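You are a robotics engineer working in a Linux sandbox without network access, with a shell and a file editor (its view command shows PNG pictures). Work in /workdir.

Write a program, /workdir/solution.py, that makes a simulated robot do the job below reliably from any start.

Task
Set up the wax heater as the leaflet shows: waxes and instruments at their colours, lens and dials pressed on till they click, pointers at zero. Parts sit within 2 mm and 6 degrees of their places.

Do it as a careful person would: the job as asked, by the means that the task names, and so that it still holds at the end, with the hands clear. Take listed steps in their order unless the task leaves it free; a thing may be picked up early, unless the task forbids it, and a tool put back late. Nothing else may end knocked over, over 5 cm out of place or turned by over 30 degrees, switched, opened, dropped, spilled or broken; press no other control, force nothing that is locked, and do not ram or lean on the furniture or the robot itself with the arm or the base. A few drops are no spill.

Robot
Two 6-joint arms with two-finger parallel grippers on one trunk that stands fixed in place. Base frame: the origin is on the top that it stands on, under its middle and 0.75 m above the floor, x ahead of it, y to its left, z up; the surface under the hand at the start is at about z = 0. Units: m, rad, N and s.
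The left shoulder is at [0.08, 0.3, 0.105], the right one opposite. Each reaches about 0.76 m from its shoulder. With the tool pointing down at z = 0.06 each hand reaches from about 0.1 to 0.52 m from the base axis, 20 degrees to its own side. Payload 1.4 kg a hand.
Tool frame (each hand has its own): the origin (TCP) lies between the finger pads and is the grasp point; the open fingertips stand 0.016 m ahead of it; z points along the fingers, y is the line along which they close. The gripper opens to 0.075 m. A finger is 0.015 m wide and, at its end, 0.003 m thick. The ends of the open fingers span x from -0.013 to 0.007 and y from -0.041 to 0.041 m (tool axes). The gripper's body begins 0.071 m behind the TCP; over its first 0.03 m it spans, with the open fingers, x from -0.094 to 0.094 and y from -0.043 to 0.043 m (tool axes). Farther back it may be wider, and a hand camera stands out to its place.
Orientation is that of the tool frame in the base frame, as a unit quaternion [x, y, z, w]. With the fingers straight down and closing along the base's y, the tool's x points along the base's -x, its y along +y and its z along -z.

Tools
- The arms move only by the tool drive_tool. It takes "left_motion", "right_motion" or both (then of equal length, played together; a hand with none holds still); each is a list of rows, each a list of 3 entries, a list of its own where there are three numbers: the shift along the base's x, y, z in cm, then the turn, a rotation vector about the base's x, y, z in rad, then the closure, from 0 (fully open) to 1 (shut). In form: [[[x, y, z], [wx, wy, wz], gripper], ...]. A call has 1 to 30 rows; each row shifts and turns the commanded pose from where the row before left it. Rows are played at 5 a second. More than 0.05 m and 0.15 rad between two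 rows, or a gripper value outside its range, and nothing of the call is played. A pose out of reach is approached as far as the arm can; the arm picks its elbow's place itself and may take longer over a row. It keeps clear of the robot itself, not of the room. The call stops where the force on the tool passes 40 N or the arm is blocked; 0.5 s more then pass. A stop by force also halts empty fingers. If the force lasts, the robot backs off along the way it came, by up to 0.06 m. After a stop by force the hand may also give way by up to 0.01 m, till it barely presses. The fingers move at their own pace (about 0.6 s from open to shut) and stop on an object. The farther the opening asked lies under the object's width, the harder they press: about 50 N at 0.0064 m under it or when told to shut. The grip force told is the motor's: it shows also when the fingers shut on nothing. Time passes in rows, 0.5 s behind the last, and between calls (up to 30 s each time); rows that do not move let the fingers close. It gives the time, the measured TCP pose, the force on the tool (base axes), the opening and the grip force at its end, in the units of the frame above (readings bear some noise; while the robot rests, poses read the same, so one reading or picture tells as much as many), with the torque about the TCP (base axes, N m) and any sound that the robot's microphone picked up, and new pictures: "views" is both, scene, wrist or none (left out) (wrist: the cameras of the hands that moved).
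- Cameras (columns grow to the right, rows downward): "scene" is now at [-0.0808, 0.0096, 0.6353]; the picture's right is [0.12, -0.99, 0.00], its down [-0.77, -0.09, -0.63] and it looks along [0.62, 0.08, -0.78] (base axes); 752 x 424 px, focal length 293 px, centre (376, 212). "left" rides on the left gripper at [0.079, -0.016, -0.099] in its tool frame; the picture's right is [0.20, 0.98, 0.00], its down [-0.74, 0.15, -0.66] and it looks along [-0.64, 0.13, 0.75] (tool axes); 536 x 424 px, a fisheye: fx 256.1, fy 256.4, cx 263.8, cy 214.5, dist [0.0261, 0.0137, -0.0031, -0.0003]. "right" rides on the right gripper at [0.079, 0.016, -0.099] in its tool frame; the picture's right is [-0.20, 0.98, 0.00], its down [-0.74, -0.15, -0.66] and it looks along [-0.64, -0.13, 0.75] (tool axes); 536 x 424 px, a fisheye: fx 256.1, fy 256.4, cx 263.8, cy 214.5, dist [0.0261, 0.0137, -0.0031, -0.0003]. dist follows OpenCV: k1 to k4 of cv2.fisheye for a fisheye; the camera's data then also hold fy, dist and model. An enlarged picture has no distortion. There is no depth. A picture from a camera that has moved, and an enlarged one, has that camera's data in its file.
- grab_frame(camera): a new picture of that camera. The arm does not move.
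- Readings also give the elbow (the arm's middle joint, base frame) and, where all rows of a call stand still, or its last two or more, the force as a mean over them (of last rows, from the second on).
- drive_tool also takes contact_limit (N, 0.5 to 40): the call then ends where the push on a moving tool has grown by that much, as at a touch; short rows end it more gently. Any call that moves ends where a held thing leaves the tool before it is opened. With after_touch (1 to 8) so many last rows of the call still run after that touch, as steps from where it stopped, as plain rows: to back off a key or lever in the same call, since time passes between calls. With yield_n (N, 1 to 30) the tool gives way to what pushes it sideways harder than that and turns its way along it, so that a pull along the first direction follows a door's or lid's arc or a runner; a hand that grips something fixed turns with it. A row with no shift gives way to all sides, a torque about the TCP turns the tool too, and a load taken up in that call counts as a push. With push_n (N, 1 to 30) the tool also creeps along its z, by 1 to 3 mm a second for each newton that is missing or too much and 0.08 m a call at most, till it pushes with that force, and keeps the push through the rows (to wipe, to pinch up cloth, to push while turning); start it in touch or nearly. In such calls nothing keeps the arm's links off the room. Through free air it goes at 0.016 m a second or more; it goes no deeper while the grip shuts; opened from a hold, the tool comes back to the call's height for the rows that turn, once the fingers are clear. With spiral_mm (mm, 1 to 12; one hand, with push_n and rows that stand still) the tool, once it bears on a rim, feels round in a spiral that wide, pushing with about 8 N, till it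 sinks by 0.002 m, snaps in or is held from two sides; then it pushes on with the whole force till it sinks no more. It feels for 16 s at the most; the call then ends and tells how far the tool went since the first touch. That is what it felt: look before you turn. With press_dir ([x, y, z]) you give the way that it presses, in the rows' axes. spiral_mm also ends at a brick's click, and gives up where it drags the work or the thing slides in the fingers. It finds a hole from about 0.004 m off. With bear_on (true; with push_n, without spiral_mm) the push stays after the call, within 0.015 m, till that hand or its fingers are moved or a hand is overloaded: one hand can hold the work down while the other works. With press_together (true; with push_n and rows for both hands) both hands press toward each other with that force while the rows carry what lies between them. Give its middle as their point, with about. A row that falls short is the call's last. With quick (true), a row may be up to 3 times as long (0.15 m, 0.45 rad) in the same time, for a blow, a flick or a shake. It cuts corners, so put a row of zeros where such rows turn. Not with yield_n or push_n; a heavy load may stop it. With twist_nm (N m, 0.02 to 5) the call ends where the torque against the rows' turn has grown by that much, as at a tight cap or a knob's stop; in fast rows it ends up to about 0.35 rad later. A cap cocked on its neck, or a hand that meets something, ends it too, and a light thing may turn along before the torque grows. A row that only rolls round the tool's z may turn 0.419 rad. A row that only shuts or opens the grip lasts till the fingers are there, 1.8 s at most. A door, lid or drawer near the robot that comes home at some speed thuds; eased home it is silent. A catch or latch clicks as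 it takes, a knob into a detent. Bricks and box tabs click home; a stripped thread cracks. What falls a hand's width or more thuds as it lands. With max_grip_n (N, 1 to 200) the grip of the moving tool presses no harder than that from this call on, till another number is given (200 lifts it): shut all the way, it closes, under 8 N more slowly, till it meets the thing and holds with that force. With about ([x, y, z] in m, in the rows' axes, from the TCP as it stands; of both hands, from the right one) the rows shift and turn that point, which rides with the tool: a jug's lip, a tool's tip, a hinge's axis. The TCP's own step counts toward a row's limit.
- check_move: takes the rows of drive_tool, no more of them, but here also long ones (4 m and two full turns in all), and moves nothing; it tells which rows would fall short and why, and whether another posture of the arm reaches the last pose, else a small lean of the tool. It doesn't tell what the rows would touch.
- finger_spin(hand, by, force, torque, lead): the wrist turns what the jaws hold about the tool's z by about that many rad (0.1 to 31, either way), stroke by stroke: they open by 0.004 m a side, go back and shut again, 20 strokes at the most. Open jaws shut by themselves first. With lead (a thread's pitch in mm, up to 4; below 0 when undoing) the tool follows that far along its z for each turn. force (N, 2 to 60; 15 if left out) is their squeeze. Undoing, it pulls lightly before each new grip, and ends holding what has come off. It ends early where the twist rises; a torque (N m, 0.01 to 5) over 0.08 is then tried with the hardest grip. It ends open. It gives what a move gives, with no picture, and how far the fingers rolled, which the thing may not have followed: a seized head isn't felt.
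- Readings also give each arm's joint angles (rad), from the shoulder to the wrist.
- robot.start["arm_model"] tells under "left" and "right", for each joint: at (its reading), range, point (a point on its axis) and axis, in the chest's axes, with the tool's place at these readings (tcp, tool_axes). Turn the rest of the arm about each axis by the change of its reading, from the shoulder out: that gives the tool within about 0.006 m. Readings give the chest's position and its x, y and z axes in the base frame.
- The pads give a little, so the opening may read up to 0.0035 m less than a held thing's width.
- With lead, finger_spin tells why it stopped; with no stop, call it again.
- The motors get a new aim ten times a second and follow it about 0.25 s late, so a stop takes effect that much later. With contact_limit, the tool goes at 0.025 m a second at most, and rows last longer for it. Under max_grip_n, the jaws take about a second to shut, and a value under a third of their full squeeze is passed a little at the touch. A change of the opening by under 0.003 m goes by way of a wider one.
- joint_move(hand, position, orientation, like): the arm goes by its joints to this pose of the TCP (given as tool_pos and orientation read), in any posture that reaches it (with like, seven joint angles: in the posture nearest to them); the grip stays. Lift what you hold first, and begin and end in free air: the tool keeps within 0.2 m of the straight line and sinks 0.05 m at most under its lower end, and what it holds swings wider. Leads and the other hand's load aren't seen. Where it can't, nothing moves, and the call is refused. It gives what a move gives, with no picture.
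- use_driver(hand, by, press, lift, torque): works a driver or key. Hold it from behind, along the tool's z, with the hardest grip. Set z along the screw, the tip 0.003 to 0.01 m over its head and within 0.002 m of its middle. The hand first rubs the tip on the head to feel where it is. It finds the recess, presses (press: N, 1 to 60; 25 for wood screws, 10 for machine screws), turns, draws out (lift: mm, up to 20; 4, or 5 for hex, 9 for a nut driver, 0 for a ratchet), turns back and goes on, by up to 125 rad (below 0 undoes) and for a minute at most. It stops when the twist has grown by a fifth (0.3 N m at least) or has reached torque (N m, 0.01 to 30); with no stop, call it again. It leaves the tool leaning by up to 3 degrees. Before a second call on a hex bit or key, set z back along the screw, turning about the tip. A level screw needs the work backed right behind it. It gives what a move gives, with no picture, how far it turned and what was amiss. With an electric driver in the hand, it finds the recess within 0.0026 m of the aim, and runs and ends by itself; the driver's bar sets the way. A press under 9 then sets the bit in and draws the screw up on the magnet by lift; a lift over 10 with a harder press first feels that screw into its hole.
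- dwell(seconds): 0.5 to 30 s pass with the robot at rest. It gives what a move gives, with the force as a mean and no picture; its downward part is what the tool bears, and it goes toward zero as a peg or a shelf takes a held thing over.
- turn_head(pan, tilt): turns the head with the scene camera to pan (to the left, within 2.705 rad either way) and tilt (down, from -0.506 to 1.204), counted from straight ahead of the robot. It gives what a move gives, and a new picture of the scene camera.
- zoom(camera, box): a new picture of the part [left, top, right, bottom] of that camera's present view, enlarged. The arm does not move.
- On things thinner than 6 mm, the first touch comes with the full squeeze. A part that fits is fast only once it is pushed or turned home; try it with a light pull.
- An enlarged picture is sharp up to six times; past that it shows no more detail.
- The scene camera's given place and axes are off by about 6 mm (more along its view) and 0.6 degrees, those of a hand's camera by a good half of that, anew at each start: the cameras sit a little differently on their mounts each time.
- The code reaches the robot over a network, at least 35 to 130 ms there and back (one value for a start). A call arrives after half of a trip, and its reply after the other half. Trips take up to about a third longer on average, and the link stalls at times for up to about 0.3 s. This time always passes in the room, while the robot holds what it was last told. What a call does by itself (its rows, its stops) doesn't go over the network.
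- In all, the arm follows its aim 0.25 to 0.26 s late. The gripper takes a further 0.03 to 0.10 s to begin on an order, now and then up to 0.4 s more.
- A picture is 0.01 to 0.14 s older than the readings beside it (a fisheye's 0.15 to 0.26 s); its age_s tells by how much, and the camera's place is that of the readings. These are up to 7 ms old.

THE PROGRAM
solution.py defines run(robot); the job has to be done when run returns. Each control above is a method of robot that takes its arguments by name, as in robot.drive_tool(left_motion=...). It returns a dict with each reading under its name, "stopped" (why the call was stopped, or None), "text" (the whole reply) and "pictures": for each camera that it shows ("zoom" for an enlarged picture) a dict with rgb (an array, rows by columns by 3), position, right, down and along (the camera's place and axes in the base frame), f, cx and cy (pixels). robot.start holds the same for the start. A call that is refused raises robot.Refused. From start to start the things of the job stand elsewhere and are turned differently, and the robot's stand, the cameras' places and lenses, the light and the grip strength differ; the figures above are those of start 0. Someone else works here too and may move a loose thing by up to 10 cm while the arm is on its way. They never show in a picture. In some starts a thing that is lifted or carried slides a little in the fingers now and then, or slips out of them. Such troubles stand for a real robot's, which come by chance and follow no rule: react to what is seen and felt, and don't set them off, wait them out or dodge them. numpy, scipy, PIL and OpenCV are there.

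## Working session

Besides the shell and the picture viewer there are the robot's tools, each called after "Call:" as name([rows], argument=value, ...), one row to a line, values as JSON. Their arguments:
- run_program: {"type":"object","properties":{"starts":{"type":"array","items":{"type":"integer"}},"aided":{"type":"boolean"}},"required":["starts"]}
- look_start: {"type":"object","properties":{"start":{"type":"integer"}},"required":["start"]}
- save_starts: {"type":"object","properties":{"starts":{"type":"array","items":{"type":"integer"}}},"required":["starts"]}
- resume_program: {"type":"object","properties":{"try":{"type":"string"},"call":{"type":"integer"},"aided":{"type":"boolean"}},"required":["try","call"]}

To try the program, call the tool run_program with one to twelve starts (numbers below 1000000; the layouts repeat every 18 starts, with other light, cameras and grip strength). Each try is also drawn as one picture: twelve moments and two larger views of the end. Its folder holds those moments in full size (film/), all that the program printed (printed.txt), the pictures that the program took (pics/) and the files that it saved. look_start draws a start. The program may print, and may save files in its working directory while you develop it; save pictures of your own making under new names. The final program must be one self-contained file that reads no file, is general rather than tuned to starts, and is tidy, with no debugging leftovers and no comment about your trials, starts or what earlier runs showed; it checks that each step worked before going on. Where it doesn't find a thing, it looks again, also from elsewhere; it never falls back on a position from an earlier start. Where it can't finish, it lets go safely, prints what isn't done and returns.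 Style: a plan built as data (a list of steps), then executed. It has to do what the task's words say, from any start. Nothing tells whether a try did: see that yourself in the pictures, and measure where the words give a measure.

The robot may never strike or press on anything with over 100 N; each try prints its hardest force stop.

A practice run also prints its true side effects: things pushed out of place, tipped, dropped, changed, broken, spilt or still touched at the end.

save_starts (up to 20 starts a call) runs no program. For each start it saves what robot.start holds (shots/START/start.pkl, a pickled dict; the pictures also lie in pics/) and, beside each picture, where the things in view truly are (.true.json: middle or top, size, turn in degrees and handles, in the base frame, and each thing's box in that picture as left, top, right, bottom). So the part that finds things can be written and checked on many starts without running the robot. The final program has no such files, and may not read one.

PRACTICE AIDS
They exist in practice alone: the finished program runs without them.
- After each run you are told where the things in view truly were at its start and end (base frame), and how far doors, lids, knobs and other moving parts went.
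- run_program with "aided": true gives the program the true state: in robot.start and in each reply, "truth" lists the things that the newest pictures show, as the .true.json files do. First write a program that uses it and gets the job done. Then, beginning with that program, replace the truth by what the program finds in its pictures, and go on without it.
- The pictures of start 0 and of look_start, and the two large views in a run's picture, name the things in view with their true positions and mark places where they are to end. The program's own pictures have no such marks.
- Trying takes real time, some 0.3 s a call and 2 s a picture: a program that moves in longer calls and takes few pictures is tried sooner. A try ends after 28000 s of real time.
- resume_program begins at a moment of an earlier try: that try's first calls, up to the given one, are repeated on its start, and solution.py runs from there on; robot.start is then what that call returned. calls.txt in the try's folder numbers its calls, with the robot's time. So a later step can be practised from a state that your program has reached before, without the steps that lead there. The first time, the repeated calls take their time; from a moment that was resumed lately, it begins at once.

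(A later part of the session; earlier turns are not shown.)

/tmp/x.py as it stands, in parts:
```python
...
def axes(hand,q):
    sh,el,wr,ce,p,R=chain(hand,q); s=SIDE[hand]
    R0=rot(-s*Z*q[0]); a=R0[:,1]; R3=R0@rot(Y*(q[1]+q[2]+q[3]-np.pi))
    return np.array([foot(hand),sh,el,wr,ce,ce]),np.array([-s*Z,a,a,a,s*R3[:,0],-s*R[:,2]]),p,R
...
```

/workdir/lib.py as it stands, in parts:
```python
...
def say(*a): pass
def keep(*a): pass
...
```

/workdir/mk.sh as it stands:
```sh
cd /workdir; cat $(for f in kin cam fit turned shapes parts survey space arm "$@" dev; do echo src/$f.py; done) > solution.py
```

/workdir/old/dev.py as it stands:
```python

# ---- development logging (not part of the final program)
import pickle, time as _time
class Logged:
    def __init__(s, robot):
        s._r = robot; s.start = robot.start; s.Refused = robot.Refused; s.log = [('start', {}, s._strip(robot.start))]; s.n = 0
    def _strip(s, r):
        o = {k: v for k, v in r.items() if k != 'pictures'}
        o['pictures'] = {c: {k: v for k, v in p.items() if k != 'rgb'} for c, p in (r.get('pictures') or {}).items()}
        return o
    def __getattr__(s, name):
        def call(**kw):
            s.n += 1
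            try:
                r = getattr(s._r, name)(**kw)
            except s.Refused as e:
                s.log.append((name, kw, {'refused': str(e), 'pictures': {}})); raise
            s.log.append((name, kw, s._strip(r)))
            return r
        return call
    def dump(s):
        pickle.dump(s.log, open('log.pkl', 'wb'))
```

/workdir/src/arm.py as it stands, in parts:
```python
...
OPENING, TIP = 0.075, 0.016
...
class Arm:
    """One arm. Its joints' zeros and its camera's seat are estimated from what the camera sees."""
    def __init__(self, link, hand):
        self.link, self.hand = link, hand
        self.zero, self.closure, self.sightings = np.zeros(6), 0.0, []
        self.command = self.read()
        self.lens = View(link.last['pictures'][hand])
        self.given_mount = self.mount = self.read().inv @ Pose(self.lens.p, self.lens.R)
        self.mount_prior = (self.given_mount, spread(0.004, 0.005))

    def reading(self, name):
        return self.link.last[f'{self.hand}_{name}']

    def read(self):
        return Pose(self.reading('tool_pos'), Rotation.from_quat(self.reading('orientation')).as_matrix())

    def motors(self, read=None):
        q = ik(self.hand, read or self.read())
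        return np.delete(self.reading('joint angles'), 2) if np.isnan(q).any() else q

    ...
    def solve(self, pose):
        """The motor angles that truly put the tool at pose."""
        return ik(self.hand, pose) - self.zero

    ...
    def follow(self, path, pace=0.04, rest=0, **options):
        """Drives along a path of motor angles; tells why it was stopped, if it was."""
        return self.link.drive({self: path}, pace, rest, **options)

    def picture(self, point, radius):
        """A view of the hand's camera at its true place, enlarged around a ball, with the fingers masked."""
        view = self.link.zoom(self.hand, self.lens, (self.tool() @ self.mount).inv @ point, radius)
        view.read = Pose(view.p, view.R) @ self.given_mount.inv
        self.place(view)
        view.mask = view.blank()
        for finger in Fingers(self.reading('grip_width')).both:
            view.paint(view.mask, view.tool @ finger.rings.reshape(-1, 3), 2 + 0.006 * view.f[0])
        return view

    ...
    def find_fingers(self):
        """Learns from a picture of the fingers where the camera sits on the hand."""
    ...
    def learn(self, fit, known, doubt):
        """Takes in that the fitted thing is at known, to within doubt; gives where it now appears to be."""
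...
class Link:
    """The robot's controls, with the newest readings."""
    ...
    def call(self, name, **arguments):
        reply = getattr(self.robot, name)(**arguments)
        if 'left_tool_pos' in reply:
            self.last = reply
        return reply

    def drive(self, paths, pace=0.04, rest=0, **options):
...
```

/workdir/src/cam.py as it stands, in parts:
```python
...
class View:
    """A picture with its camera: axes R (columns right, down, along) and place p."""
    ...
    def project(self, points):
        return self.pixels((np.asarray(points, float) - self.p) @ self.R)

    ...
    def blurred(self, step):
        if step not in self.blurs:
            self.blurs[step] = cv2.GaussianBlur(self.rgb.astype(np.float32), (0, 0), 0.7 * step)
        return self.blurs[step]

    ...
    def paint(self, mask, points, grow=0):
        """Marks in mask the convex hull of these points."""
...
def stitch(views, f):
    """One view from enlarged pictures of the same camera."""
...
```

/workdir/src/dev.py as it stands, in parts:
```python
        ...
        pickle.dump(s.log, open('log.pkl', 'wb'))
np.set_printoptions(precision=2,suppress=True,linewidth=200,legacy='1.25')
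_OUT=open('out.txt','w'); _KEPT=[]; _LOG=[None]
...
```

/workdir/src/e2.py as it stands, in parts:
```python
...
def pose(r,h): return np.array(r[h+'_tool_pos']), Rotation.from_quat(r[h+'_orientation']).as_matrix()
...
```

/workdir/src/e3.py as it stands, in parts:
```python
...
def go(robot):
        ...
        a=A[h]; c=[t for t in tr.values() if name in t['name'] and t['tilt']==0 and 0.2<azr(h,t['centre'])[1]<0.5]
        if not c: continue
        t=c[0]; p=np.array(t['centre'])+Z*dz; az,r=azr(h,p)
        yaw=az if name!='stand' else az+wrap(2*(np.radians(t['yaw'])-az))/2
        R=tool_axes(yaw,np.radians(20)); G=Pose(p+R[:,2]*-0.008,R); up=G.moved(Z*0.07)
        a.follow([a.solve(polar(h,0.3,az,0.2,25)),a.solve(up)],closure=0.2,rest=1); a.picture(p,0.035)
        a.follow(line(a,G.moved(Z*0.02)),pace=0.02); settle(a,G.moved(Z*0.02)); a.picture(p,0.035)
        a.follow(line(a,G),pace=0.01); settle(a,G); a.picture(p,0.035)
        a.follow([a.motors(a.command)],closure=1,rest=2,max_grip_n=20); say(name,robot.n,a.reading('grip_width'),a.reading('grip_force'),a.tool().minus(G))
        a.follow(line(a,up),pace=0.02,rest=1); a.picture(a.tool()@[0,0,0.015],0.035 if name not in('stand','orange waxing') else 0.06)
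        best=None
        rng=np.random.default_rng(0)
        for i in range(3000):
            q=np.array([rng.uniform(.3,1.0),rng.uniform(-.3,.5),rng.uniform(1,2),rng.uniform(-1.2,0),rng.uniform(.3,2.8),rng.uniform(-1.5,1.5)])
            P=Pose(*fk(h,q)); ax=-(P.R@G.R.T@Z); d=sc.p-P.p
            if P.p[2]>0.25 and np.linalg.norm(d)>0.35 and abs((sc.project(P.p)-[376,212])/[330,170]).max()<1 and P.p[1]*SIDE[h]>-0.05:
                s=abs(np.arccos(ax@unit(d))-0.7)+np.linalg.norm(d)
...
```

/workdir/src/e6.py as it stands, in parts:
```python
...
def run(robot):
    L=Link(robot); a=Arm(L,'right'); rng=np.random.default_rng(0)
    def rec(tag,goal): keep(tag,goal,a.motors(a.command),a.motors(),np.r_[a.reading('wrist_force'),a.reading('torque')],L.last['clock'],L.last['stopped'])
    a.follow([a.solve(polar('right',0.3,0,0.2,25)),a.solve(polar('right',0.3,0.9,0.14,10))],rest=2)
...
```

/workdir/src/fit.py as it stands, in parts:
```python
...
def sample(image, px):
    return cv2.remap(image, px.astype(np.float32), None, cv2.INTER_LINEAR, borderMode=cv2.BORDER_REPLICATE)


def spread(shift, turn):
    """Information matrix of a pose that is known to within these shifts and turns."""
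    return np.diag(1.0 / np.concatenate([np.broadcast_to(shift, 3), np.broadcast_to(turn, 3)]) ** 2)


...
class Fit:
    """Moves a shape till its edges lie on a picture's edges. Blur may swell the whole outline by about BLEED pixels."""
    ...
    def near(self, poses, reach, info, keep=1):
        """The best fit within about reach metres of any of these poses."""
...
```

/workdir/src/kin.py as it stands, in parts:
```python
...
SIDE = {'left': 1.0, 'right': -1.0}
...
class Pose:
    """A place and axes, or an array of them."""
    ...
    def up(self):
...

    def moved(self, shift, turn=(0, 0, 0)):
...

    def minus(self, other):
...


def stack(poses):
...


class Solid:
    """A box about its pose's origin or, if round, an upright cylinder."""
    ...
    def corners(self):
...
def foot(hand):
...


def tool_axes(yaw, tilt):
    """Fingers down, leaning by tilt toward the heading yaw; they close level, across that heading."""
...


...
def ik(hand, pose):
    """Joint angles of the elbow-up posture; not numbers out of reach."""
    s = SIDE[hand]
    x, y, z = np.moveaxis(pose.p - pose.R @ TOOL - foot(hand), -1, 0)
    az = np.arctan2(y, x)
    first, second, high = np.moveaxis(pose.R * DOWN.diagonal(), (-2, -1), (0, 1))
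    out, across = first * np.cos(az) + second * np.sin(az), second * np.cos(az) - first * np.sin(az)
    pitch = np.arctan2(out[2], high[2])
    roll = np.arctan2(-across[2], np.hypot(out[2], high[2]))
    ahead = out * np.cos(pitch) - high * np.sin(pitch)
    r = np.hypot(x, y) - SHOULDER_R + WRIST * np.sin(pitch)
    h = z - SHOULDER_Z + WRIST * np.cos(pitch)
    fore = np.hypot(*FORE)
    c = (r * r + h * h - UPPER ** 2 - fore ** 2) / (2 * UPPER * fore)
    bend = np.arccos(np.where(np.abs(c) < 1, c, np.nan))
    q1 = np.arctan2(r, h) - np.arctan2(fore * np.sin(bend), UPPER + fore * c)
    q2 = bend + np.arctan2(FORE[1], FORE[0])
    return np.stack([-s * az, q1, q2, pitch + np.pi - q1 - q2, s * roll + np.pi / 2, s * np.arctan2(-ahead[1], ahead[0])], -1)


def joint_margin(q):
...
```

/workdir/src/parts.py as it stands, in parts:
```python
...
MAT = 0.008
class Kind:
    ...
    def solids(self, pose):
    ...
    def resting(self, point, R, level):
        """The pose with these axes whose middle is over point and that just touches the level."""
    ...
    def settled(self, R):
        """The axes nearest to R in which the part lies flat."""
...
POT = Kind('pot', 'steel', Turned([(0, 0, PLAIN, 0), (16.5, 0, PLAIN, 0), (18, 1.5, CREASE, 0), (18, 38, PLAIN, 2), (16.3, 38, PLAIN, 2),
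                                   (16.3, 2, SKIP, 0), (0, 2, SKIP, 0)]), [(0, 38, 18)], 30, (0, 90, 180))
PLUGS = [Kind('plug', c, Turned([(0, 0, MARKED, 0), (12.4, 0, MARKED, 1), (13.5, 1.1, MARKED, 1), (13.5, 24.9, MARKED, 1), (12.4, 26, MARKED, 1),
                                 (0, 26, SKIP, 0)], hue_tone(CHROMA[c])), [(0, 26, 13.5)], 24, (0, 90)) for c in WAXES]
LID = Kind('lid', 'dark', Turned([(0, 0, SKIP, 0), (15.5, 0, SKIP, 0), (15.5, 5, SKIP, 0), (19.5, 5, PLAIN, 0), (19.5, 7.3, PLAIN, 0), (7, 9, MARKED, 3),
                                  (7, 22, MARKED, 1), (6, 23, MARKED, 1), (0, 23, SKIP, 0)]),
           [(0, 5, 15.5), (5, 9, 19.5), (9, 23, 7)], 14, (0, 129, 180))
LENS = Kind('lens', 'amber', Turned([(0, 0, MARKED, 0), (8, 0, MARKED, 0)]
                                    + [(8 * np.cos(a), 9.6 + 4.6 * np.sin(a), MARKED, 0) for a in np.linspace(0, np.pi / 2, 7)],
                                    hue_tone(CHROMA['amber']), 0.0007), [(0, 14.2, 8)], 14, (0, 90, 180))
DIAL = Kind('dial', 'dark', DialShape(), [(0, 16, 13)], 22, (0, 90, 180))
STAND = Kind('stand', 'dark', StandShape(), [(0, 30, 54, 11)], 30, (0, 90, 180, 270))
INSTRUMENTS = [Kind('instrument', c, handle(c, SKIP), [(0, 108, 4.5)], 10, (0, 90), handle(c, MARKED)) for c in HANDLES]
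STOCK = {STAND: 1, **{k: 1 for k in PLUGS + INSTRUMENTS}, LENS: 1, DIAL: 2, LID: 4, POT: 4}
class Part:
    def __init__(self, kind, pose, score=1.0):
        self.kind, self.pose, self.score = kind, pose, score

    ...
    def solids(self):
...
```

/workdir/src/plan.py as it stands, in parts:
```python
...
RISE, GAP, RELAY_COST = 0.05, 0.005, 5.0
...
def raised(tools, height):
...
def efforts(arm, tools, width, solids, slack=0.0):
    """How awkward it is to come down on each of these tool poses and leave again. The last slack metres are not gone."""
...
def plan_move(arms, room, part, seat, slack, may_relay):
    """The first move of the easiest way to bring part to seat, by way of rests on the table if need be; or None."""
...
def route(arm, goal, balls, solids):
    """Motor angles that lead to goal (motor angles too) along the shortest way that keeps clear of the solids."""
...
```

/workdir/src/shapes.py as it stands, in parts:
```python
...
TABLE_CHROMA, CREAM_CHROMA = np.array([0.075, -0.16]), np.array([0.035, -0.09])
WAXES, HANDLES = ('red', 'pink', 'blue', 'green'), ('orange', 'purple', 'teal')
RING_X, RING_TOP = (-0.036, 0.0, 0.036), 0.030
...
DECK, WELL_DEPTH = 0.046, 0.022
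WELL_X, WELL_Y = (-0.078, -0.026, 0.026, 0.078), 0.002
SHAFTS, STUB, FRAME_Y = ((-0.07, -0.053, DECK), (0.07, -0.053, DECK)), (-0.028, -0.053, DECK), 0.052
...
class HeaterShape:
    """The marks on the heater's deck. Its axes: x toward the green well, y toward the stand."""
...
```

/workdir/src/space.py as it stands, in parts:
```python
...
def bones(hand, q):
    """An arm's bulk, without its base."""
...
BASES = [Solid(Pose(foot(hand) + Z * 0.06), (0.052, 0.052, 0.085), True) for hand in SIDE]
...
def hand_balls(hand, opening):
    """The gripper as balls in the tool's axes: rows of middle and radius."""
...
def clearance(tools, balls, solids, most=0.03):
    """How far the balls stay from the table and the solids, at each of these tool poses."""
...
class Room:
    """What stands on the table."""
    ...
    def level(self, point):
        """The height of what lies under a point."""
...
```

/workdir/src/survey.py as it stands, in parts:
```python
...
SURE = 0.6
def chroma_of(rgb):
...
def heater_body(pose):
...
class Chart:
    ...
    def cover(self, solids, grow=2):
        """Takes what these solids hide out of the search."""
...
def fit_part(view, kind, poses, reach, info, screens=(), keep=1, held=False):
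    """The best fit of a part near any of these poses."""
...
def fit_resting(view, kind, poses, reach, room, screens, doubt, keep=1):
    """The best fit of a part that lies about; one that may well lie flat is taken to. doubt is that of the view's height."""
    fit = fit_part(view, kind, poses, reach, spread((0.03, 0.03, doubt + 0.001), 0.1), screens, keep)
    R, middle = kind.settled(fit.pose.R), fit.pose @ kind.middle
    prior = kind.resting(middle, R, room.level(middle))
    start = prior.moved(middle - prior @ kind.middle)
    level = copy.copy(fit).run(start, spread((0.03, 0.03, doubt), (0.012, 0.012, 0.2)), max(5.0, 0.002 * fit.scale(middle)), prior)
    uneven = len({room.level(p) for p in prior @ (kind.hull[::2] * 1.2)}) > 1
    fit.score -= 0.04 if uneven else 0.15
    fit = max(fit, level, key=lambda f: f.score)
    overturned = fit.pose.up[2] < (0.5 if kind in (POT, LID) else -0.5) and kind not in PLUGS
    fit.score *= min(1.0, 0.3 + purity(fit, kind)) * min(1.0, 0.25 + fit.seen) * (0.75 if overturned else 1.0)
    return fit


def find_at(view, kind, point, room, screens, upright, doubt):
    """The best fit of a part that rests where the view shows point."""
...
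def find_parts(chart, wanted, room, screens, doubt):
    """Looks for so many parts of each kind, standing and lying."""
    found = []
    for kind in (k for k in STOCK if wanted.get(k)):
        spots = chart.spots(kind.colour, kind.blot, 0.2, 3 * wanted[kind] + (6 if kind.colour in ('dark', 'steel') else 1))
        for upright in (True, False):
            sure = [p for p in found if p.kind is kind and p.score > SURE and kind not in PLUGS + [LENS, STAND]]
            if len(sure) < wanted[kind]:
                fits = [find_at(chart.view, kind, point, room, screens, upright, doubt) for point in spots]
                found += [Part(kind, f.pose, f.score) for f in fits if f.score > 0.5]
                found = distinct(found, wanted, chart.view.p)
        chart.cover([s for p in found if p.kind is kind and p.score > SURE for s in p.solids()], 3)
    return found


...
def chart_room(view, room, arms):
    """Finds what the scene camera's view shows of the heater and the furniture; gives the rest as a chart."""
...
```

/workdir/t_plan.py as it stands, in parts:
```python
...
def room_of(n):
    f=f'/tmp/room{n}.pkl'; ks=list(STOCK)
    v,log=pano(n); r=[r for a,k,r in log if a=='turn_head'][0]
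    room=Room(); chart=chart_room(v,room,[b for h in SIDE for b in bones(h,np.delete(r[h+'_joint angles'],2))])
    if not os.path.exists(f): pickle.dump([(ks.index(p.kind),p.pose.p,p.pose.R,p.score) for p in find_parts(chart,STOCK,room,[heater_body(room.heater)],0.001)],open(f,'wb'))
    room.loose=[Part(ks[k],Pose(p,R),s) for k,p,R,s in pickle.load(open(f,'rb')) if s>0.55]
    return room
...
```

```bash
cd /workdir
cat > src/job.py <<'E'


# ---------------------------------------------------------------- the job
class Step:
    """One part to its seat, in the heater's axes. entry: how far above the seat it first meets anything;
    drop: how far above the seat it is let go; click: whether it is pressed home."""

    def __init__(self, name, kind, seat, entry, drop=0.0, click=False):
        self.name, self.kind, self.seat, self.entry, self.drop, self.click = name, kind, Pose(seat), entry, drop, click


def make_plan():
    floor = DECK - WELL_DEPTH
    wells = list(zip(WAXES, WELL_X, PLUGS))
    return ([Step(f'pot in the {c} well', POT, (x, WELL_Y, floor), WELL_DEPTH) for c, x, _ in wells]
            + [Step(f'{c} wax in its pot', plug, (x, WELL_Y, floor + 0.002), 0.036, drop=0.02) for c, x, plug in wells]
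            + [Step(f'lid on the {c} wax', LID, (x, WELL_Y, floor + 0.033), 0.005) for c, x, _ in wells]
            + [Step('lens on the lamp', LENS, STUB, 0.006, click=True)]
            + [Step(f'{side} dial at zero', DIAL, shaft, 0.009, click=True) for side, shaft in zip(('left', 'right'), SHAFTS)]
            + [Step('stand in its frame', STAND, (0, FRAME_Y, DECK), 0.005)]
            + [Step(f'{k.colour} instrument in its ring', k, (x, FRAME_Y, DECK + 0.006), 0.024) for k, x in zip(INSTRUMENTS, RING_X)])


class Trouble(Exception):
    """Something went otherwise than planned; the step begins anew."""


SHAKE = np.outer([20, -17, 14, -11, 9, -7, 5, 0], [1, 1, -1, 1, 1, 1]) / 1000
GRIP_FORCE = 22


def polar(hand, radius, azimuth, height, tilt, spin=0.0):
    return Pose(foot(hand) + [radius * np.cos(azimuth), radius * np.sin(azimuth), height], tool_axes(azimuth + spin, tilt))


def bearing(hand, point):
    d = point - foot(hand)
    return np.hypot(d[0], d[1]), np.arctan2(d[1], d[0])


def in_axes(R, info):
    turn = np.kron(np.eye(2), R)
    return turn @ info @ turn.T


class Job:
    def __init__(self, robot):
        self.link = Link(robot)
        self.arms = [Arm(self.link, hand) for hand in SIDE]
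        self.room = Room()
        self.busy = None

    # ---- moving
    def parked(self, arm):
        return ik(arm.hand, polar(arm.hand, 0.2, 0, 0.5, np.pi / 2))

    def travel(self, arm, goal, move=None):
        """Takes the arm, with the part of move in its hand, through free air to these motor angles."""
        if self.busy not in (None, arm):
            self.park()
        self.busy = arm
        balls = hand_balls(arm.hand, arm.reading('grip_width'))
        if move:
            balls = np.vstack([balls, np.pad(move.hold @ move.part.kind.hull[::3], ((0, 0), (0, 1)))])
        self.check(arm.follow(route(arm, goal, balls, self.room.solids())))

    def park(self):
        if self.busy:
            self.travel(self.busy, self.parked(self.busy))
        self.busy = None

    @staticmethod
    def check(stopped):
        if stopped:
            raise Trouble(stopped)

    def line(self, arm, tool):
        """Motor angles along the straight way from the present command to a tool pose."""
        start = arm.tool(arm.command)
        d = tool.minus(start)
        n = 1 + int(np.linalg.norm(d[:3]) / 0.02)
        path = arm.solve(stack([start.moved(d[:3] * k / n, d[3:] * k / n) for k in range(1, n + 1)]))
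        if joint_margin(path).min() < -0.05:
            raise Trouble('out of reach')
        return list(path)

    def settle(self, arm, tool, tolerance=0.001, tries=3):
        """Goes straight to a tool pose. A fading shake at the end lets the joints slip through their friction."""
        path, trim = self.line(arm, tool), np.zeros(6)
        for _ in range(tries):
            self.check(arm.follow(path[:-1] + list(path[-1] + trim + SHAKE), pace=0.02))
            miss = tool.minus(arm.tool())
            say('  settle', miss * 1000)
            if np.linalg.norm(miss[:3]) < tolerance:
                break
            path, trim = path[-1:], trim + np.clip(0.6 * (path[-1] - arm.motors()), -0.006, 0.006)

    def open_to(self, arm, opening):
        arm.closure = float(np.clip(1 - opening / OPENING, 0, 1))
        arm.follow([arm.motors(arm.command)], max_grip_n=GRIP_FORCE)

    def withdraw(self, arm, height=RISE):
        """Lifts the hand straight up, as far as it can."""
        for share in (1, 0.6, 0.3):
            goal = raised(arm.tool(), height * share)
            if joint_margin(arm.solve(goal)) > 0:
                return arm.follow(self.line(arm, goal), pace=0.015)
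        return arm.follow([arm.motors() - [0, 0.12, 0, 0, 0, 0]], pace=0.015)

    # ---- looking
    def start_up(self):
        both = self.arms
        lifted = {a: [a.solve(polar(a.hand, 0.3, bearing(a.hand, a.tool().p)[1], 0.2, 0.44)),
                      a.solve(polar(a.hand, 0.25, 0, 0.28, 0.8)), self.parked(a)] for a in both}
        self.link.drive(lifted)
        for closure in (0.8, 0.0):
            for arm in both:
                arm.closure = closure
            self.link.drive({a: [a.motors(a.command)] for a in both}, rest=2)
            for arm in both:
                arm.find_fingers()
        self.survey(STOCK)
        for arm in both:
            self.calibrate(arm)

    def survey(self, wanted):
        """Looks over the table with the head's camera."""
        self.park()
        room, tiles = self.room, []
        whole = View(self.link.call('turn_head', pan=0.0, tilt=1.1)['pictures']['scene'])
        size = np.array(whole.rgb.shape[1::-1])
        for centre in [(u, v) for v in (-0.235, 0.215) for u in (-0.76, 0, 0.76)]:
            box = np.clip([whole.c + whole.f * (centre + s * size / 1800) for s in (-1, 1)], 0, size)
            tiles.append(View(self.link.call('zoom', camera='scene', box=box.ravel().tolist())['pictures']['zoom']))
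        view = stitch(tiles, 900)
        chart = chart_room(view, room, [b for a in self.arms for b in bones(a.hand, a.motors() + a.zero)])
        if chart is None:
            raise Trouble('the heater is not in sight')
        chart.cover([s for part in room.placed for s in part.solids()])
        found = [p for p in find_parts(chart, wanted, room, [heater_body(room.heater)], 0.001) if p.score > 0.55]
        if len(room.fixed) < 3:
            room.fixed += [Solid(Pose([*p.pose.p[:2], MAT]), (0.009, 0.009, 0.018), True) for p in found if p.kind in INSTRUMENTS]
        room.loose = found
        say('survey', room.heater.p * 1000, [(p.kind.name, round(p.score, 2), (p.pose.p * 1000).round(), round(p.pose.up[2], 2)) for p in found])

    def see_heater(self, arm, point, radius, reach, hidden=()):
        """The heater's pose as this arm's camera finds it, with the picture."""
        room = self.room
        view = arm.picture(point, radius)
        fingers = view.mask.copy()
        for solid in [s for part in room.placed for s in part.solids()] + list(hidden):
            view.paint(view.mask, solid.corners(), 3)
        filled = [i for i, x in enumerate(WELL_X) if any(np.linalg.norm(p.pose.p - room.heater @ (x, WELL_Y, 0.024)) < 0.01 for p in room.placed)]
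        fit = Fit(view, HeaterShape(filled)).near([room.heater], reach, spread(0.015, 0.08))
        if reach > 0.03:
            fit = max(fit, copy.copy(fit).run(fit.pose, spread(0.02, 0.08), 0.04 * view.f[0]), key=lambda f: f.score)
        say('  heater', fit.score, fit.seen, fit.pose.minus(room.heater) * 1000)
        view.mask = fingers
        if fit.score < 0.5:
            raise Trouble('the heater is not where it was')
        return arm.learn(fit, room.heater, spread((0.0007, 0.0007, 0.0003), 0.002)), view

    def calibrate(self, arm):
        """Looks at the heater from several sides, to learn how the arm truly stands."""
        radius, azimuth = bearing(arm.hand, self.room.heater.p)
        for i, (back, aside, tilt, spin) in enumerate(((0.17, 0, 0.26, 0), (0.1, 0.25, 0.35, -0.7), (0.1, -0.25, 0.35, 0.7))):
            far = 0.25 * (radius > 0.5)
            goal = arm.solve(polar(arm.hand, np.clip(radius - back, 0.2, 0.4), azimuth + aside, 0.18, tilt + far, spin))
            if joint_margin(goal) > 0.03:
                self.travel(arm, goal)
                try:
                    heater, view = self.see_heater(arm, self.room.heater @ (Z * DECK), 0.13, 0.02 if arm.sightings else 0.06)
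                except Trouble:
                    continue
                cream = heater @ np.array([(x, y, DECK) for x in (-0.09, -0.05, 0.09) for y in (-0.064, -0.044, 0.04)])
                arm.cast = np.median(chroma_of(sample(view.blurred(2), view.project(cream)[None])[0]), 0) - CREAM_CHROMA
        say('calibrated', arm.hand, arm.zero * 1000, arm.cast)

    def locate(self, arm, part):
        """Finds the part anew in the hand's camera; tells how far it is from where it was thought to be."""
        kind, room, before = part.kind, self.room, part.pose
        view = arm.picture(part.middle, 0.03 + np.linalg.norm(kind.hull - kind.middle, axis=1).max())
        view.cast = arm.cast
        screens = [heater_body(room.heater)] * (part.middle[2] < DECK) + BASES
        fit = fit_resting(view, kind, [before], 0.025, room, screens, 0.004)
        if fit.score < 0.8 or kind in PLUGS + [LENS]:
            point = fit.pose @ kind.middle if fit.score > 0.4 else part.middle
            others = [find_at(view, kind, point, room, screens, upright, 0.004) for upright in (True, False)]
            fit = max([fit] + [f for f in others if f.score > fit.score + 0.02], key=lambda f: f.score)
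        say('  locate', kind.name, fit.score, fit.pose.minus(before) * 1000, fit.pose.up[2])
        keep('locate', arm.hand, list(STOCK).index(kind), fit.pose, Pose(view.p, view.R), fit.score)
        if fit.score < 0.5:
            room.loose.remove(part)
            raise Trouble(f'no {kind.name} where it was seen')
        middle = fit.pose @ kind.middle
        unmoved = part.is_surveyed and np.linalg.norm(middle - part.middle) < 0.025
        known = kind.resting(part.middle if unmoved else middle, kind.settled(fit.pose.R), room.level(middle))
        known = known if fit.is_level else fit.pose.moved(part.middle - middle)
        across, height, tilt = (0.002 if unmoved else 1, 0.0005, 0.003) if fit.is_level else (0.004 if unmoved else 1, 0.004, 1)
        part.pose, part.is_surveyed = arm.learn(fit, known, spread((across, across, height), (tilt, tilt, 1))), False
        return np.linalg.norm(part.middle - before @ kind.middle) + 0.04 * np.linalg.norm(part.pose.minus(before)[3:])

    def see_hold(self, arm, move, reach):
        """Finds how the part sits in the hand."""
        kind = move.part.kind
        self.check_grip(arm, move)
        view = arm.picture(arm.tool() @ move.hold @ kind.middle, 0.008 + np.linalg.norm(kind.hull - kind.middle, axis=1).max())
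        info = in_axes(view.tool.R, spread((0.003, 0.0007, 0.003), (0.015, 0.1, 0.1 if kind is DIAL else 0.015)))
        fit = fit_part(view, kind, [view.tool @ move.hold], reach, info, held=True)
        if fit.score < 0.6:
            pivot = Pose(Z * (TIP - 0.006))
            turned = [view.tool @ pivot.moved(Z * 0, Y * a) @ pivot.inv @ move.hold for a in np.arange(-4, 5) * 0.2]
            fit = max(fit, fit_part(view, kind, turned, 0.012, info, keep=3, held=True), key=lambda f: f.score)
        hold = view.tool.inv @ fit.pose
        say('  hold', fit.score, hold.minus(move.hold) * 1000, arm.reading('grip_width') * 1000)
        keep('hold', arm.hand, list(STOCK).index(kind), hold, Pose(view.p, view.R), view.tool, fit.score)
        if fit.score > 0.4:
            move.hold = hold

    @staticmethod
    def check_grip(arm, move):
        if not -0.005 < arm.reading('grip_width') - move.width < 0.004:
            raise Trouble(f'the {move.part.kind.name} is not in the hand')

    # ---- handling
    def choose(self, step, parts):
        """The easiest move that brings one of these parts toward the step's seat."""
        seat = self.room.heater @ step.seat
        parts = sorted(parts, key=lambda p: np.linalg.norm(p.middle - seat.p) + (p.score < SURE))
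        best = None
        for may_relay in (False, True):
            for part in parts:
                if best is None or best.cost > (8 if may_relay else 5):
                    move = plan_move(self.arms, self.room, part, seat, step.drop, may_relay)
                    best = move if move and (best is None or move.cost < best.cost) else best
        if best is None:
            raise Trouble('no way to reach it')
        say(' move', best.arm.hand, best.cost, 'last' if best.is_last else 'relay', best.part.pose.p * 1000,
            [int(np.degrees(np.arccos(-(T @ best.hold.inv).up[2]))) for T in (best.part.pose, best.goal)])
        return best

    def pick(self, step, move):
        part = move.part
        for _ in range(4):
            arm, tool = move.arm, part.pose @ move.hold.inv
            self.travel(arm, arm.solve(raised(tool, RISE)))
            self.open_to(arm, move.width + 0.03)
            shift = self.locate(arm, part)
            tool = part.pose @ move.hold.inv
            if shift > 0.012 or not np.isfinite(efforts(arm, stack([tool]), move.width, self.room.solids(part))[0]):
                move = self.choose(step, [part])
            elif shift < 0.006:
                break
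        else:
            raise Trouble('it does not stay in place')
        ways = stack([raised(tool, h) for h in (0, 0.015, 0.03)])
        room_left = {gap: clearance(ways, hand_balls(arm.hand, move.width + 2 * gap), self.room.solids(part)).min() for gap in (0.011, 0.008, GAP)}
        gap = next(g for g, left in room_left.items() if left > min(0.005, room_left[GAP] - 0.0003))
        if gap < 0.01:
            self.open_to(arm, move.width + 2 * gap)
        self.check(arm.follow(self.line(arm, raised(tool, 0.035))))
        self.settle(arm, tool)
        self.open_to(arm, 0)
        self.room.loose.remove(part)
        say('  gripped', arm.reading('grip_width') * 1000, arm.reading('grip_force'), tool.minus(arm.tool()) * 1000)
        self.check_grip(arm, move)
        self.check(self.withdraw(arm))
        self.see_hold(arm, move, 0.005)
        return move

    def let_go(self, arm, move):
        arm.follow([arm.motors()], pace=0.01)
        self.open_to(arm, move.width + 0.008)
        self.withdraw(arm)

    def set_down(self, move):
        arm, kind = move.arm, move.part.kind
        self.travel(arm, arm.solve(raised(move.goal @ move.hold.inv, RISE)), move)
        self.see_hold(arm, move, 0.003)
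        self.check(arm.follow(self.line(arm, (move.goal @ move.hold.inv).moved(-Z * 0.004)), pace=0.012))
        middle = arm.tool() @ move.hold @ kind.middle
        self.let_go(arm, move)
        self.room.loose.append(Part(kind, kind.resting(middle, kind.settled(move.goal.R), self.room.level(middle))))

    def put(self, step, move):
        arm, room = move.arm, self.room
        seat = room.heater.inv @ move.goal

        def tool_at(height):
            return heater @ seat.moved(Z * height) @ move.hold.inv

        heater = room.heater
        self.travel(arm, arm.solve(tool_at(max(step.entry + 0.022, 0.04))), move)
        for reach in (0.015, 0.004):
            self.see_hold(arm, move, 0.003)
            heater, _ = self.see_heater(arm, (heater @ seat).p * [1, 1, 0] + Z * DECK, 0.1, reach, move.part.kind.solids(arm.tool() @ move.hold))
            self.settle(arm, tool_at(step.entry + (0.008 if reach > 0.01 else 0.003)), 0.002 if reach > 0.01 else 0.0007)
        for height in (step.entry - 0.006, step.drop - (0.012 if step.click else 0 if step.drop else 0.004)):
            self.check(arm.follow(self.line(arm, tool_at(height)), pace=0.008))
            say('  down', height * 1000, ((heater @ seat).inv @ arm.tool() @ move.hold).minus(Pose(Z * 0)) * 1000, arm.reading('wrist_force'), self.link.last.get('sound'))
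        if step.click:
            for height in (-0.02, -0.028):
                stopped = arm.follow(self.line(arm, tool_at(height)), pace=0.008)
                say('  press', height * 1000, ((heater @ seat).inv @ arm.tool() @ move.hold).minus(Pose(Z * 0)) * 1000, arm.reading('wrist_force'), self.link.last.get('sound'))
        self.let_go(arm, move)
        room.placed.append(Part(step.kind, room.heater @ step.seat))
        self.inspect(arm, step)

    def inspect(self, arm, step):
        room, kind = self.room, step.kind
        heater, _ = self.see_heater(arm, (room.heater @ step.seat).p * [1, 1, 0] + Z * DECK, 0.1, 0.008)
        seat = heater @ step.seat
        view = arm.picture(seat @ kind.middle, 0.012 + np.linalg.norm(kind.hull - kind.middle, axis=1).max())
        fit = fit_part(view, kind, [seat], 0.004, spread(0.003, 0.05), [heater_body(heater.moved(-Z * 0.0005))])
        say('  inspect', fit.score, (seat.inv @ fit.pose).minus(Pose(Z * 0)) * 1000)
        keep('inspect', arm.hand, list(STOCK).index(kind), seat, Pose(view.p, view.R), fit.pose)

    def do(self, step):
        for _ in range(5):
            try:
                parts = [p for p in self.room.loose if p.kind is step.kind]
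                if not parts:
                    self.survey({k: n - sum(p.kind is k for p in self.room.placed) for k, n in STOCK.items()})
                    parts = [p for p in self.room.loose if p.kind is step.kind]
                    if not parts:
                        return False
                move = self.pick(step, self.choose(step, parts))
                if move.is_last:
                    self.put(step, move)
                    return True
                self.set_down(move)
            except Trouble as trouble:
                say('TROUBLE', trouble)
                if self.busy:
                    self.open_to(self.busy, OPENING)
                    self.withdraw(self.busy)
        return False


def run(robot):
    job = Job(robot)
    job.start_up()
    for step in make_plan():
        say('STEP', step.name, job.link.last['clock'])
        if not job.do(step):
            say('NOT DONE', step.name)
    job.park()
E
python3 - <<'E'
s=open('/workdir/src/survey.py').read()
s=s.replace("    fit = max(fit, level, key=lambda f: f.score)\n","    fit = max(fit, level, key=lambda f: f.score)\n    fit.is_level = fit is level\n")
s=s.replace("(0.5 if kind in (POT, LID) else -0.5)","(0.5 if kind in (POT, LID, LENS) else -0.5)").replace("(0.75 if overturned else 1.0)","(1.0 if not overturned else 0.9 if kind is LENS else 0.75)")
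s=s.replace("[Part(kind, f.pose, f.score) for f in fits","[Part(kind, f.pose, f.score, True) for f in fits")
open('/workdir/src/survey.py','w').write(s)
s=open('/workdir/src/parts.py').read()
s=s.replace("def __init__(self, kind, pose, score=1.0):\n        self.kind, self.pose, self.score = kind, pose, score","def __init__(self, kind, pose, score=1.0, is_surveyed=False):\n        self.kind, self.pose, self.score, self.is_surveyed = kind, pose, score, is_surveyed")
open('/workdir/src/parts.py','w').write(s)
s=open('/workdir/src/arm.py').read()
s=s.replace("self.zero, self.closure, self.sightings = np.zeros(6), 0.0, []","self.zero, self.closure, self.sightings, self.cast = np.zeros(6), 0.0, [], np.zeros(2)")
open('/workdir/src/arm.py','w').write(s)
E
sh mk.sh plan job; python3 -c "import solution"; rm -f out.txt
```

```text
(no output)
```

Call:
run_program(starts=[2])

```text
start 2: the program ran to its end; ended at 50 s after 31 calls; force stops 0; side effects: none; picture: runs/010_start2/film.png
truly, at the start (base frame, m): wax heater middle [0.333, -0.142, 0.028], turned -96.0 degrees; steel wax pot middle [0.349, 0.133, 0.027], turned -100.0 degrees; red wax plug middle [0.165, 0.291, 0.013], turned -168.0 degrees; clear pot lid middle [0.158, -0.127, 0.012], turned -59.0 degrees; steel wax pot middle [0.152, 0.185, 0.019], turned 106.0 degrees; pink wax plug middle [0.2, 0.079, 0.013], turned 91.0 degrees; clear pot lid middle [0.323, 0.056, 0.02], turned -18.0 degrees; steel wax pot middle [0.282, 0.227, 0.027], turned -81.0 degrees; blue wax plug middle [0.462, -0.111, 0.013], turned -37.0 degrees; clear pot lid middle [0.395, 0.327, 0.012], turned 29.0 degrees; steel wax pot middle [0.416, 0.085, 0.027], turned -53.0 degrees; green wax plug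 middle [0.077, 0.028, 0.013], turned -56.0 degrees; clear pot lid middle [0.543, 0.231, 0.012], turned -11.0 degrees; instrument stand middle [0.186, -0.489, 0.015], turned -83.0 degrees; orange waxing instrument middle [0.455, -0.41, 0.062], turned -90.0 degrees; purple waxing instrument middle [0.455, -0.48, 0.062], turned -90.0 degrees
truly, at the end (base frame, m): wax heater middle [0.333, -0.142, 0.028], turned -96.0 degrees; steel wax pot middle [0.349, 0.133, 0.027], turned -100.0 degrees; red wax plug middle [0.165, 0.291, 0.013], turned -168.0 degrees; clear pot lid middle [0.158, -0.127, 0.012], turned -59.0 degrees; steel wax pot middle [0.152, 0.185, 0.019], turned 106.0 degrees; pink wax plug middle [0.2, 0.079, 0.013], turned 91.0 degrees; clear pot lid middle [0.323, 0.056, 0.02], turned -18.0 degrees; steel wax pot middle [0.282, 0.227, 0.027], turned -81.0 degrees; blue wax plug middle [0.462, -0.111, 0.013], turned -37.0 degrees; clear pot lid middle [0.395, 0.327, 0.012], turned 29.0 degrees; steel wax pot middle [0.416, 0.085, 0.027], turned -53.0 degrees; green wax plug middle [0.077, 0.028, 0.013], turned -56.0 degrees; clear pot lid middle [0.543, 0.231, 0.012], turned -11.0 degrees; instrument stand middle [0.186, -0.489, 0.015], turned -83.0 degrees; orange waxing instrument middle [0.455, -0.41, 0.062], turned -90.0 degrees; purple waxing instrument middle [0.455, -0.48, 0.062], turned -90.0 degrees
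```

```bash
cd /workdir; cut -c1-400 runs/010_start2/out.txt | tail -42
```

```text
[3] fingers left 0.869 [-0.59 -2.01 -3.42  0.22 -0.51  0.26]
[4] fingers right 0.867 [-0.84  2.17  2.89 -0.41  0.23 -0.29]
[6] fingers left 0.862 [-0.92 -1.97 -2.94  0.25 -0.48  0.29]
[7] fingers right 0.856 [-0.86  2.2   3.03 -0.42  0.24 -0.29]
[14] survey [ 333.14 -141.87    0.  ] [('stand', 0.85, array([ 187., -490.,   -1.]), 1.0), ('lens', 0.97, array([ 181., -279.,   -0.]), 1.0), ('instrument', 0.96, array([ 455., -481.,    8.]), 1.0), ('instrument', 0.95, array([ 455., -340.,    8.]), 1.0), ('instrument', 0.94, array([ 454., -410.,    8.]), 1.0), ('plug', 0.92, array([165., 290.,  -0.]), 1.0), ('dial', 0.92, array([ 262., -524.,    
[16]   heater 0.916 1 [-10.86  15.23 -15.75  19.85  65.66  -2.81]
[18]   heater 0.967 0.988 [-1.59 -0.65 -1.29  8.9  18.74 -3.29]
[20]   heater 0.922 1 [  1.2    0.3    5.99 -21.97  -9.2    6.89]
[20] calibrated left [ 41.17 -11.01   3.81 -43.52  49.21  12.12] [ 0.02 -0.07]
[23]   heater 0.916 0.913 [ -0.65  15.47   5.43   7.69 -30.25  97.91]
[25]   heater 0.898 0.964 [-0.37  1.23 -0.34 -0.92  2.91 -4.54]
[27]   heater 0.913 0.961 [ 1.96 -3.56  0.38 -0.28 -6.01  0.98]
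[27] calibrated right [-21.58  13.91  -2.91  20.32  11.97  72.93] [ 0.01 -0.05]
[27] STEP pot in the red well 41.1
[27]  move left 2.78 last [415.65  84.67   7.65] [19, 19]
[31] Traceback (most recent call last):
  File "solution.py", line 1708, in run
    try: go(robot)
         ~~^^^^^^^
  File "solution.py", line 1673, in run
    if not job.do(step):
           ~~~~~~^^^^^^
  File "solution.py", line 1655, in do
    move = self.pick(step, self.choose(step, parts))
  File "solution.py", line 1576, in pick
    shift = self.locate(arm, part)
  File "solution.py", line 1512, in locate
    screens = [heater_body(room.heater)] * (part.middle[2] < DECK) + BASES
              ~~~~~~~~~~~~~~~~~~~~~~~~~~~^~~~~~~~~~~~~~~~~~~~~~~~~
TypeError: can't multiply sequence by non-int of type 'numpy.bool'

[31] cpu 15.1
```

```bash
cd /workdir; sed -i 's/\* (part.middle\[2\] < DECK) + BASES/* int(part.middle[2] < DECK) + BASES/' src/job.py; sed -i "s/        say('survey', room.heater.p \* 1000, .*/        say('survey', ' '.join('%s:%.2f(%.0f,%.0f,%.1f)' % (p.kind.name[:4], p.score, *p.pose.p[:2] * 1000, p.pose.up[2]) for p in found))/" src/job.py; sed -i 's/precision=2/precision=1/' src/dev.py; sh mk.sh plan job; python3 -m pyflakes solution.py 2>&1 | head
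```

```text
python3.13: No module named pyflakes
```

Call:
run_program(starts=[2])

```text
start 2: the program ran to its end; ended at 955 s after 776 calls; force stops 0; side effects: none; picture: runs/011_start2/film.png
truly, at the start (base frame, m): wax heater middle [0.333, -0.142, 0.028], turned -96.0 degrees; steel wax pot middle [0.349, 0.133, 0.027], turned -100.0 degrees; red wax plug middle [0.165, 0.291, 0.013], turned -168.0 degrees; clear pot lid middle [0.158, -0.127, 0.012], turned -59.0 degrees; steel wax pot middle [0.152, 0.185, 0.019], turned 106.0 degrees; pink wax plug middle [0.2, 0.079, 0.013], turned 91.0 degrees; clear pot lid middle [0.323, 0.056, 0.02], turned -18.0 degrees; steel wax pot middle [0.282, 0.227, 0.027], turned -81.0 degrees; blue wax plug middle [0.462, -0.111, 0.013], turned -37.0 degrees; clear pot lid middle [0.395, 0.327, 0.012], turned 29.0 degrees; steel wax pot middle [0.416, 0.085, 0.027], turned -53.0 degrees; green wax plug middle [0.077, 0.028, 0.013], turned -56.0 degrees; clear pot lid middle [0.543, 0.231, 0.012], turned -11.0 degrees; instrument stand middle [0.186, -0.489, 0.015], turned -83.0 degrees; orange waxing instrument middle [0.455, -0.41, 0.062], turned -90.0 degrees; purple waxing instrument middle [0.455, -0.48, 0.062], turned -90.0 degrees
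truly, at the end (base frame, m): wax heater middle [0.333, -0.142, 0.028], turned -96.0 degrees; steel wax pot middle [0.337, -0.116, 0.043], turned -169.0 degrees; clear pot lid middle [0.338, -0.116, 0.068], turned 173.0 degrees; steel wax pot middle [0.337, -0.167, 0.056], turned 78.0 degrees; pink wax plug middle [0.304, -0.111, 0.059], turned -82.0 degrees; clear pot lid middle [0.342, -0.066, 0.071], turned -26.0 degrees; steel wax pot middle [0.328, -0.221, 0.043], turned -108.0 degrees; blue wax plug middle [0.292, -0.169, 0.059], turned -73.0 degrees; clear pot lid middle [0.395, 0.327, 0.012], turned 29.0 degrees; steel wax pot middle [0.344, -0.064, 0.043], turned -60.0 degrees; green wax plug middle [0.077, 0.028, 0.013], turned -56.0 degrees; clear pot lid middle [0.313, -0.194, 0.063], turned -113.0 degrees; instrument stand middle [0.269, -0.46, 0.023], turned -78.0 degrees; orange waxing instrument middle [0.385, -0.113, 0.1], turned -53.0 degrees; purple waxing instrument middle [0.455, -0.481, 0.062], turned -90.0 degrees; teal waxing instrument middle [0.461, -0.165, 0.005], turned -56.0 degrees
```

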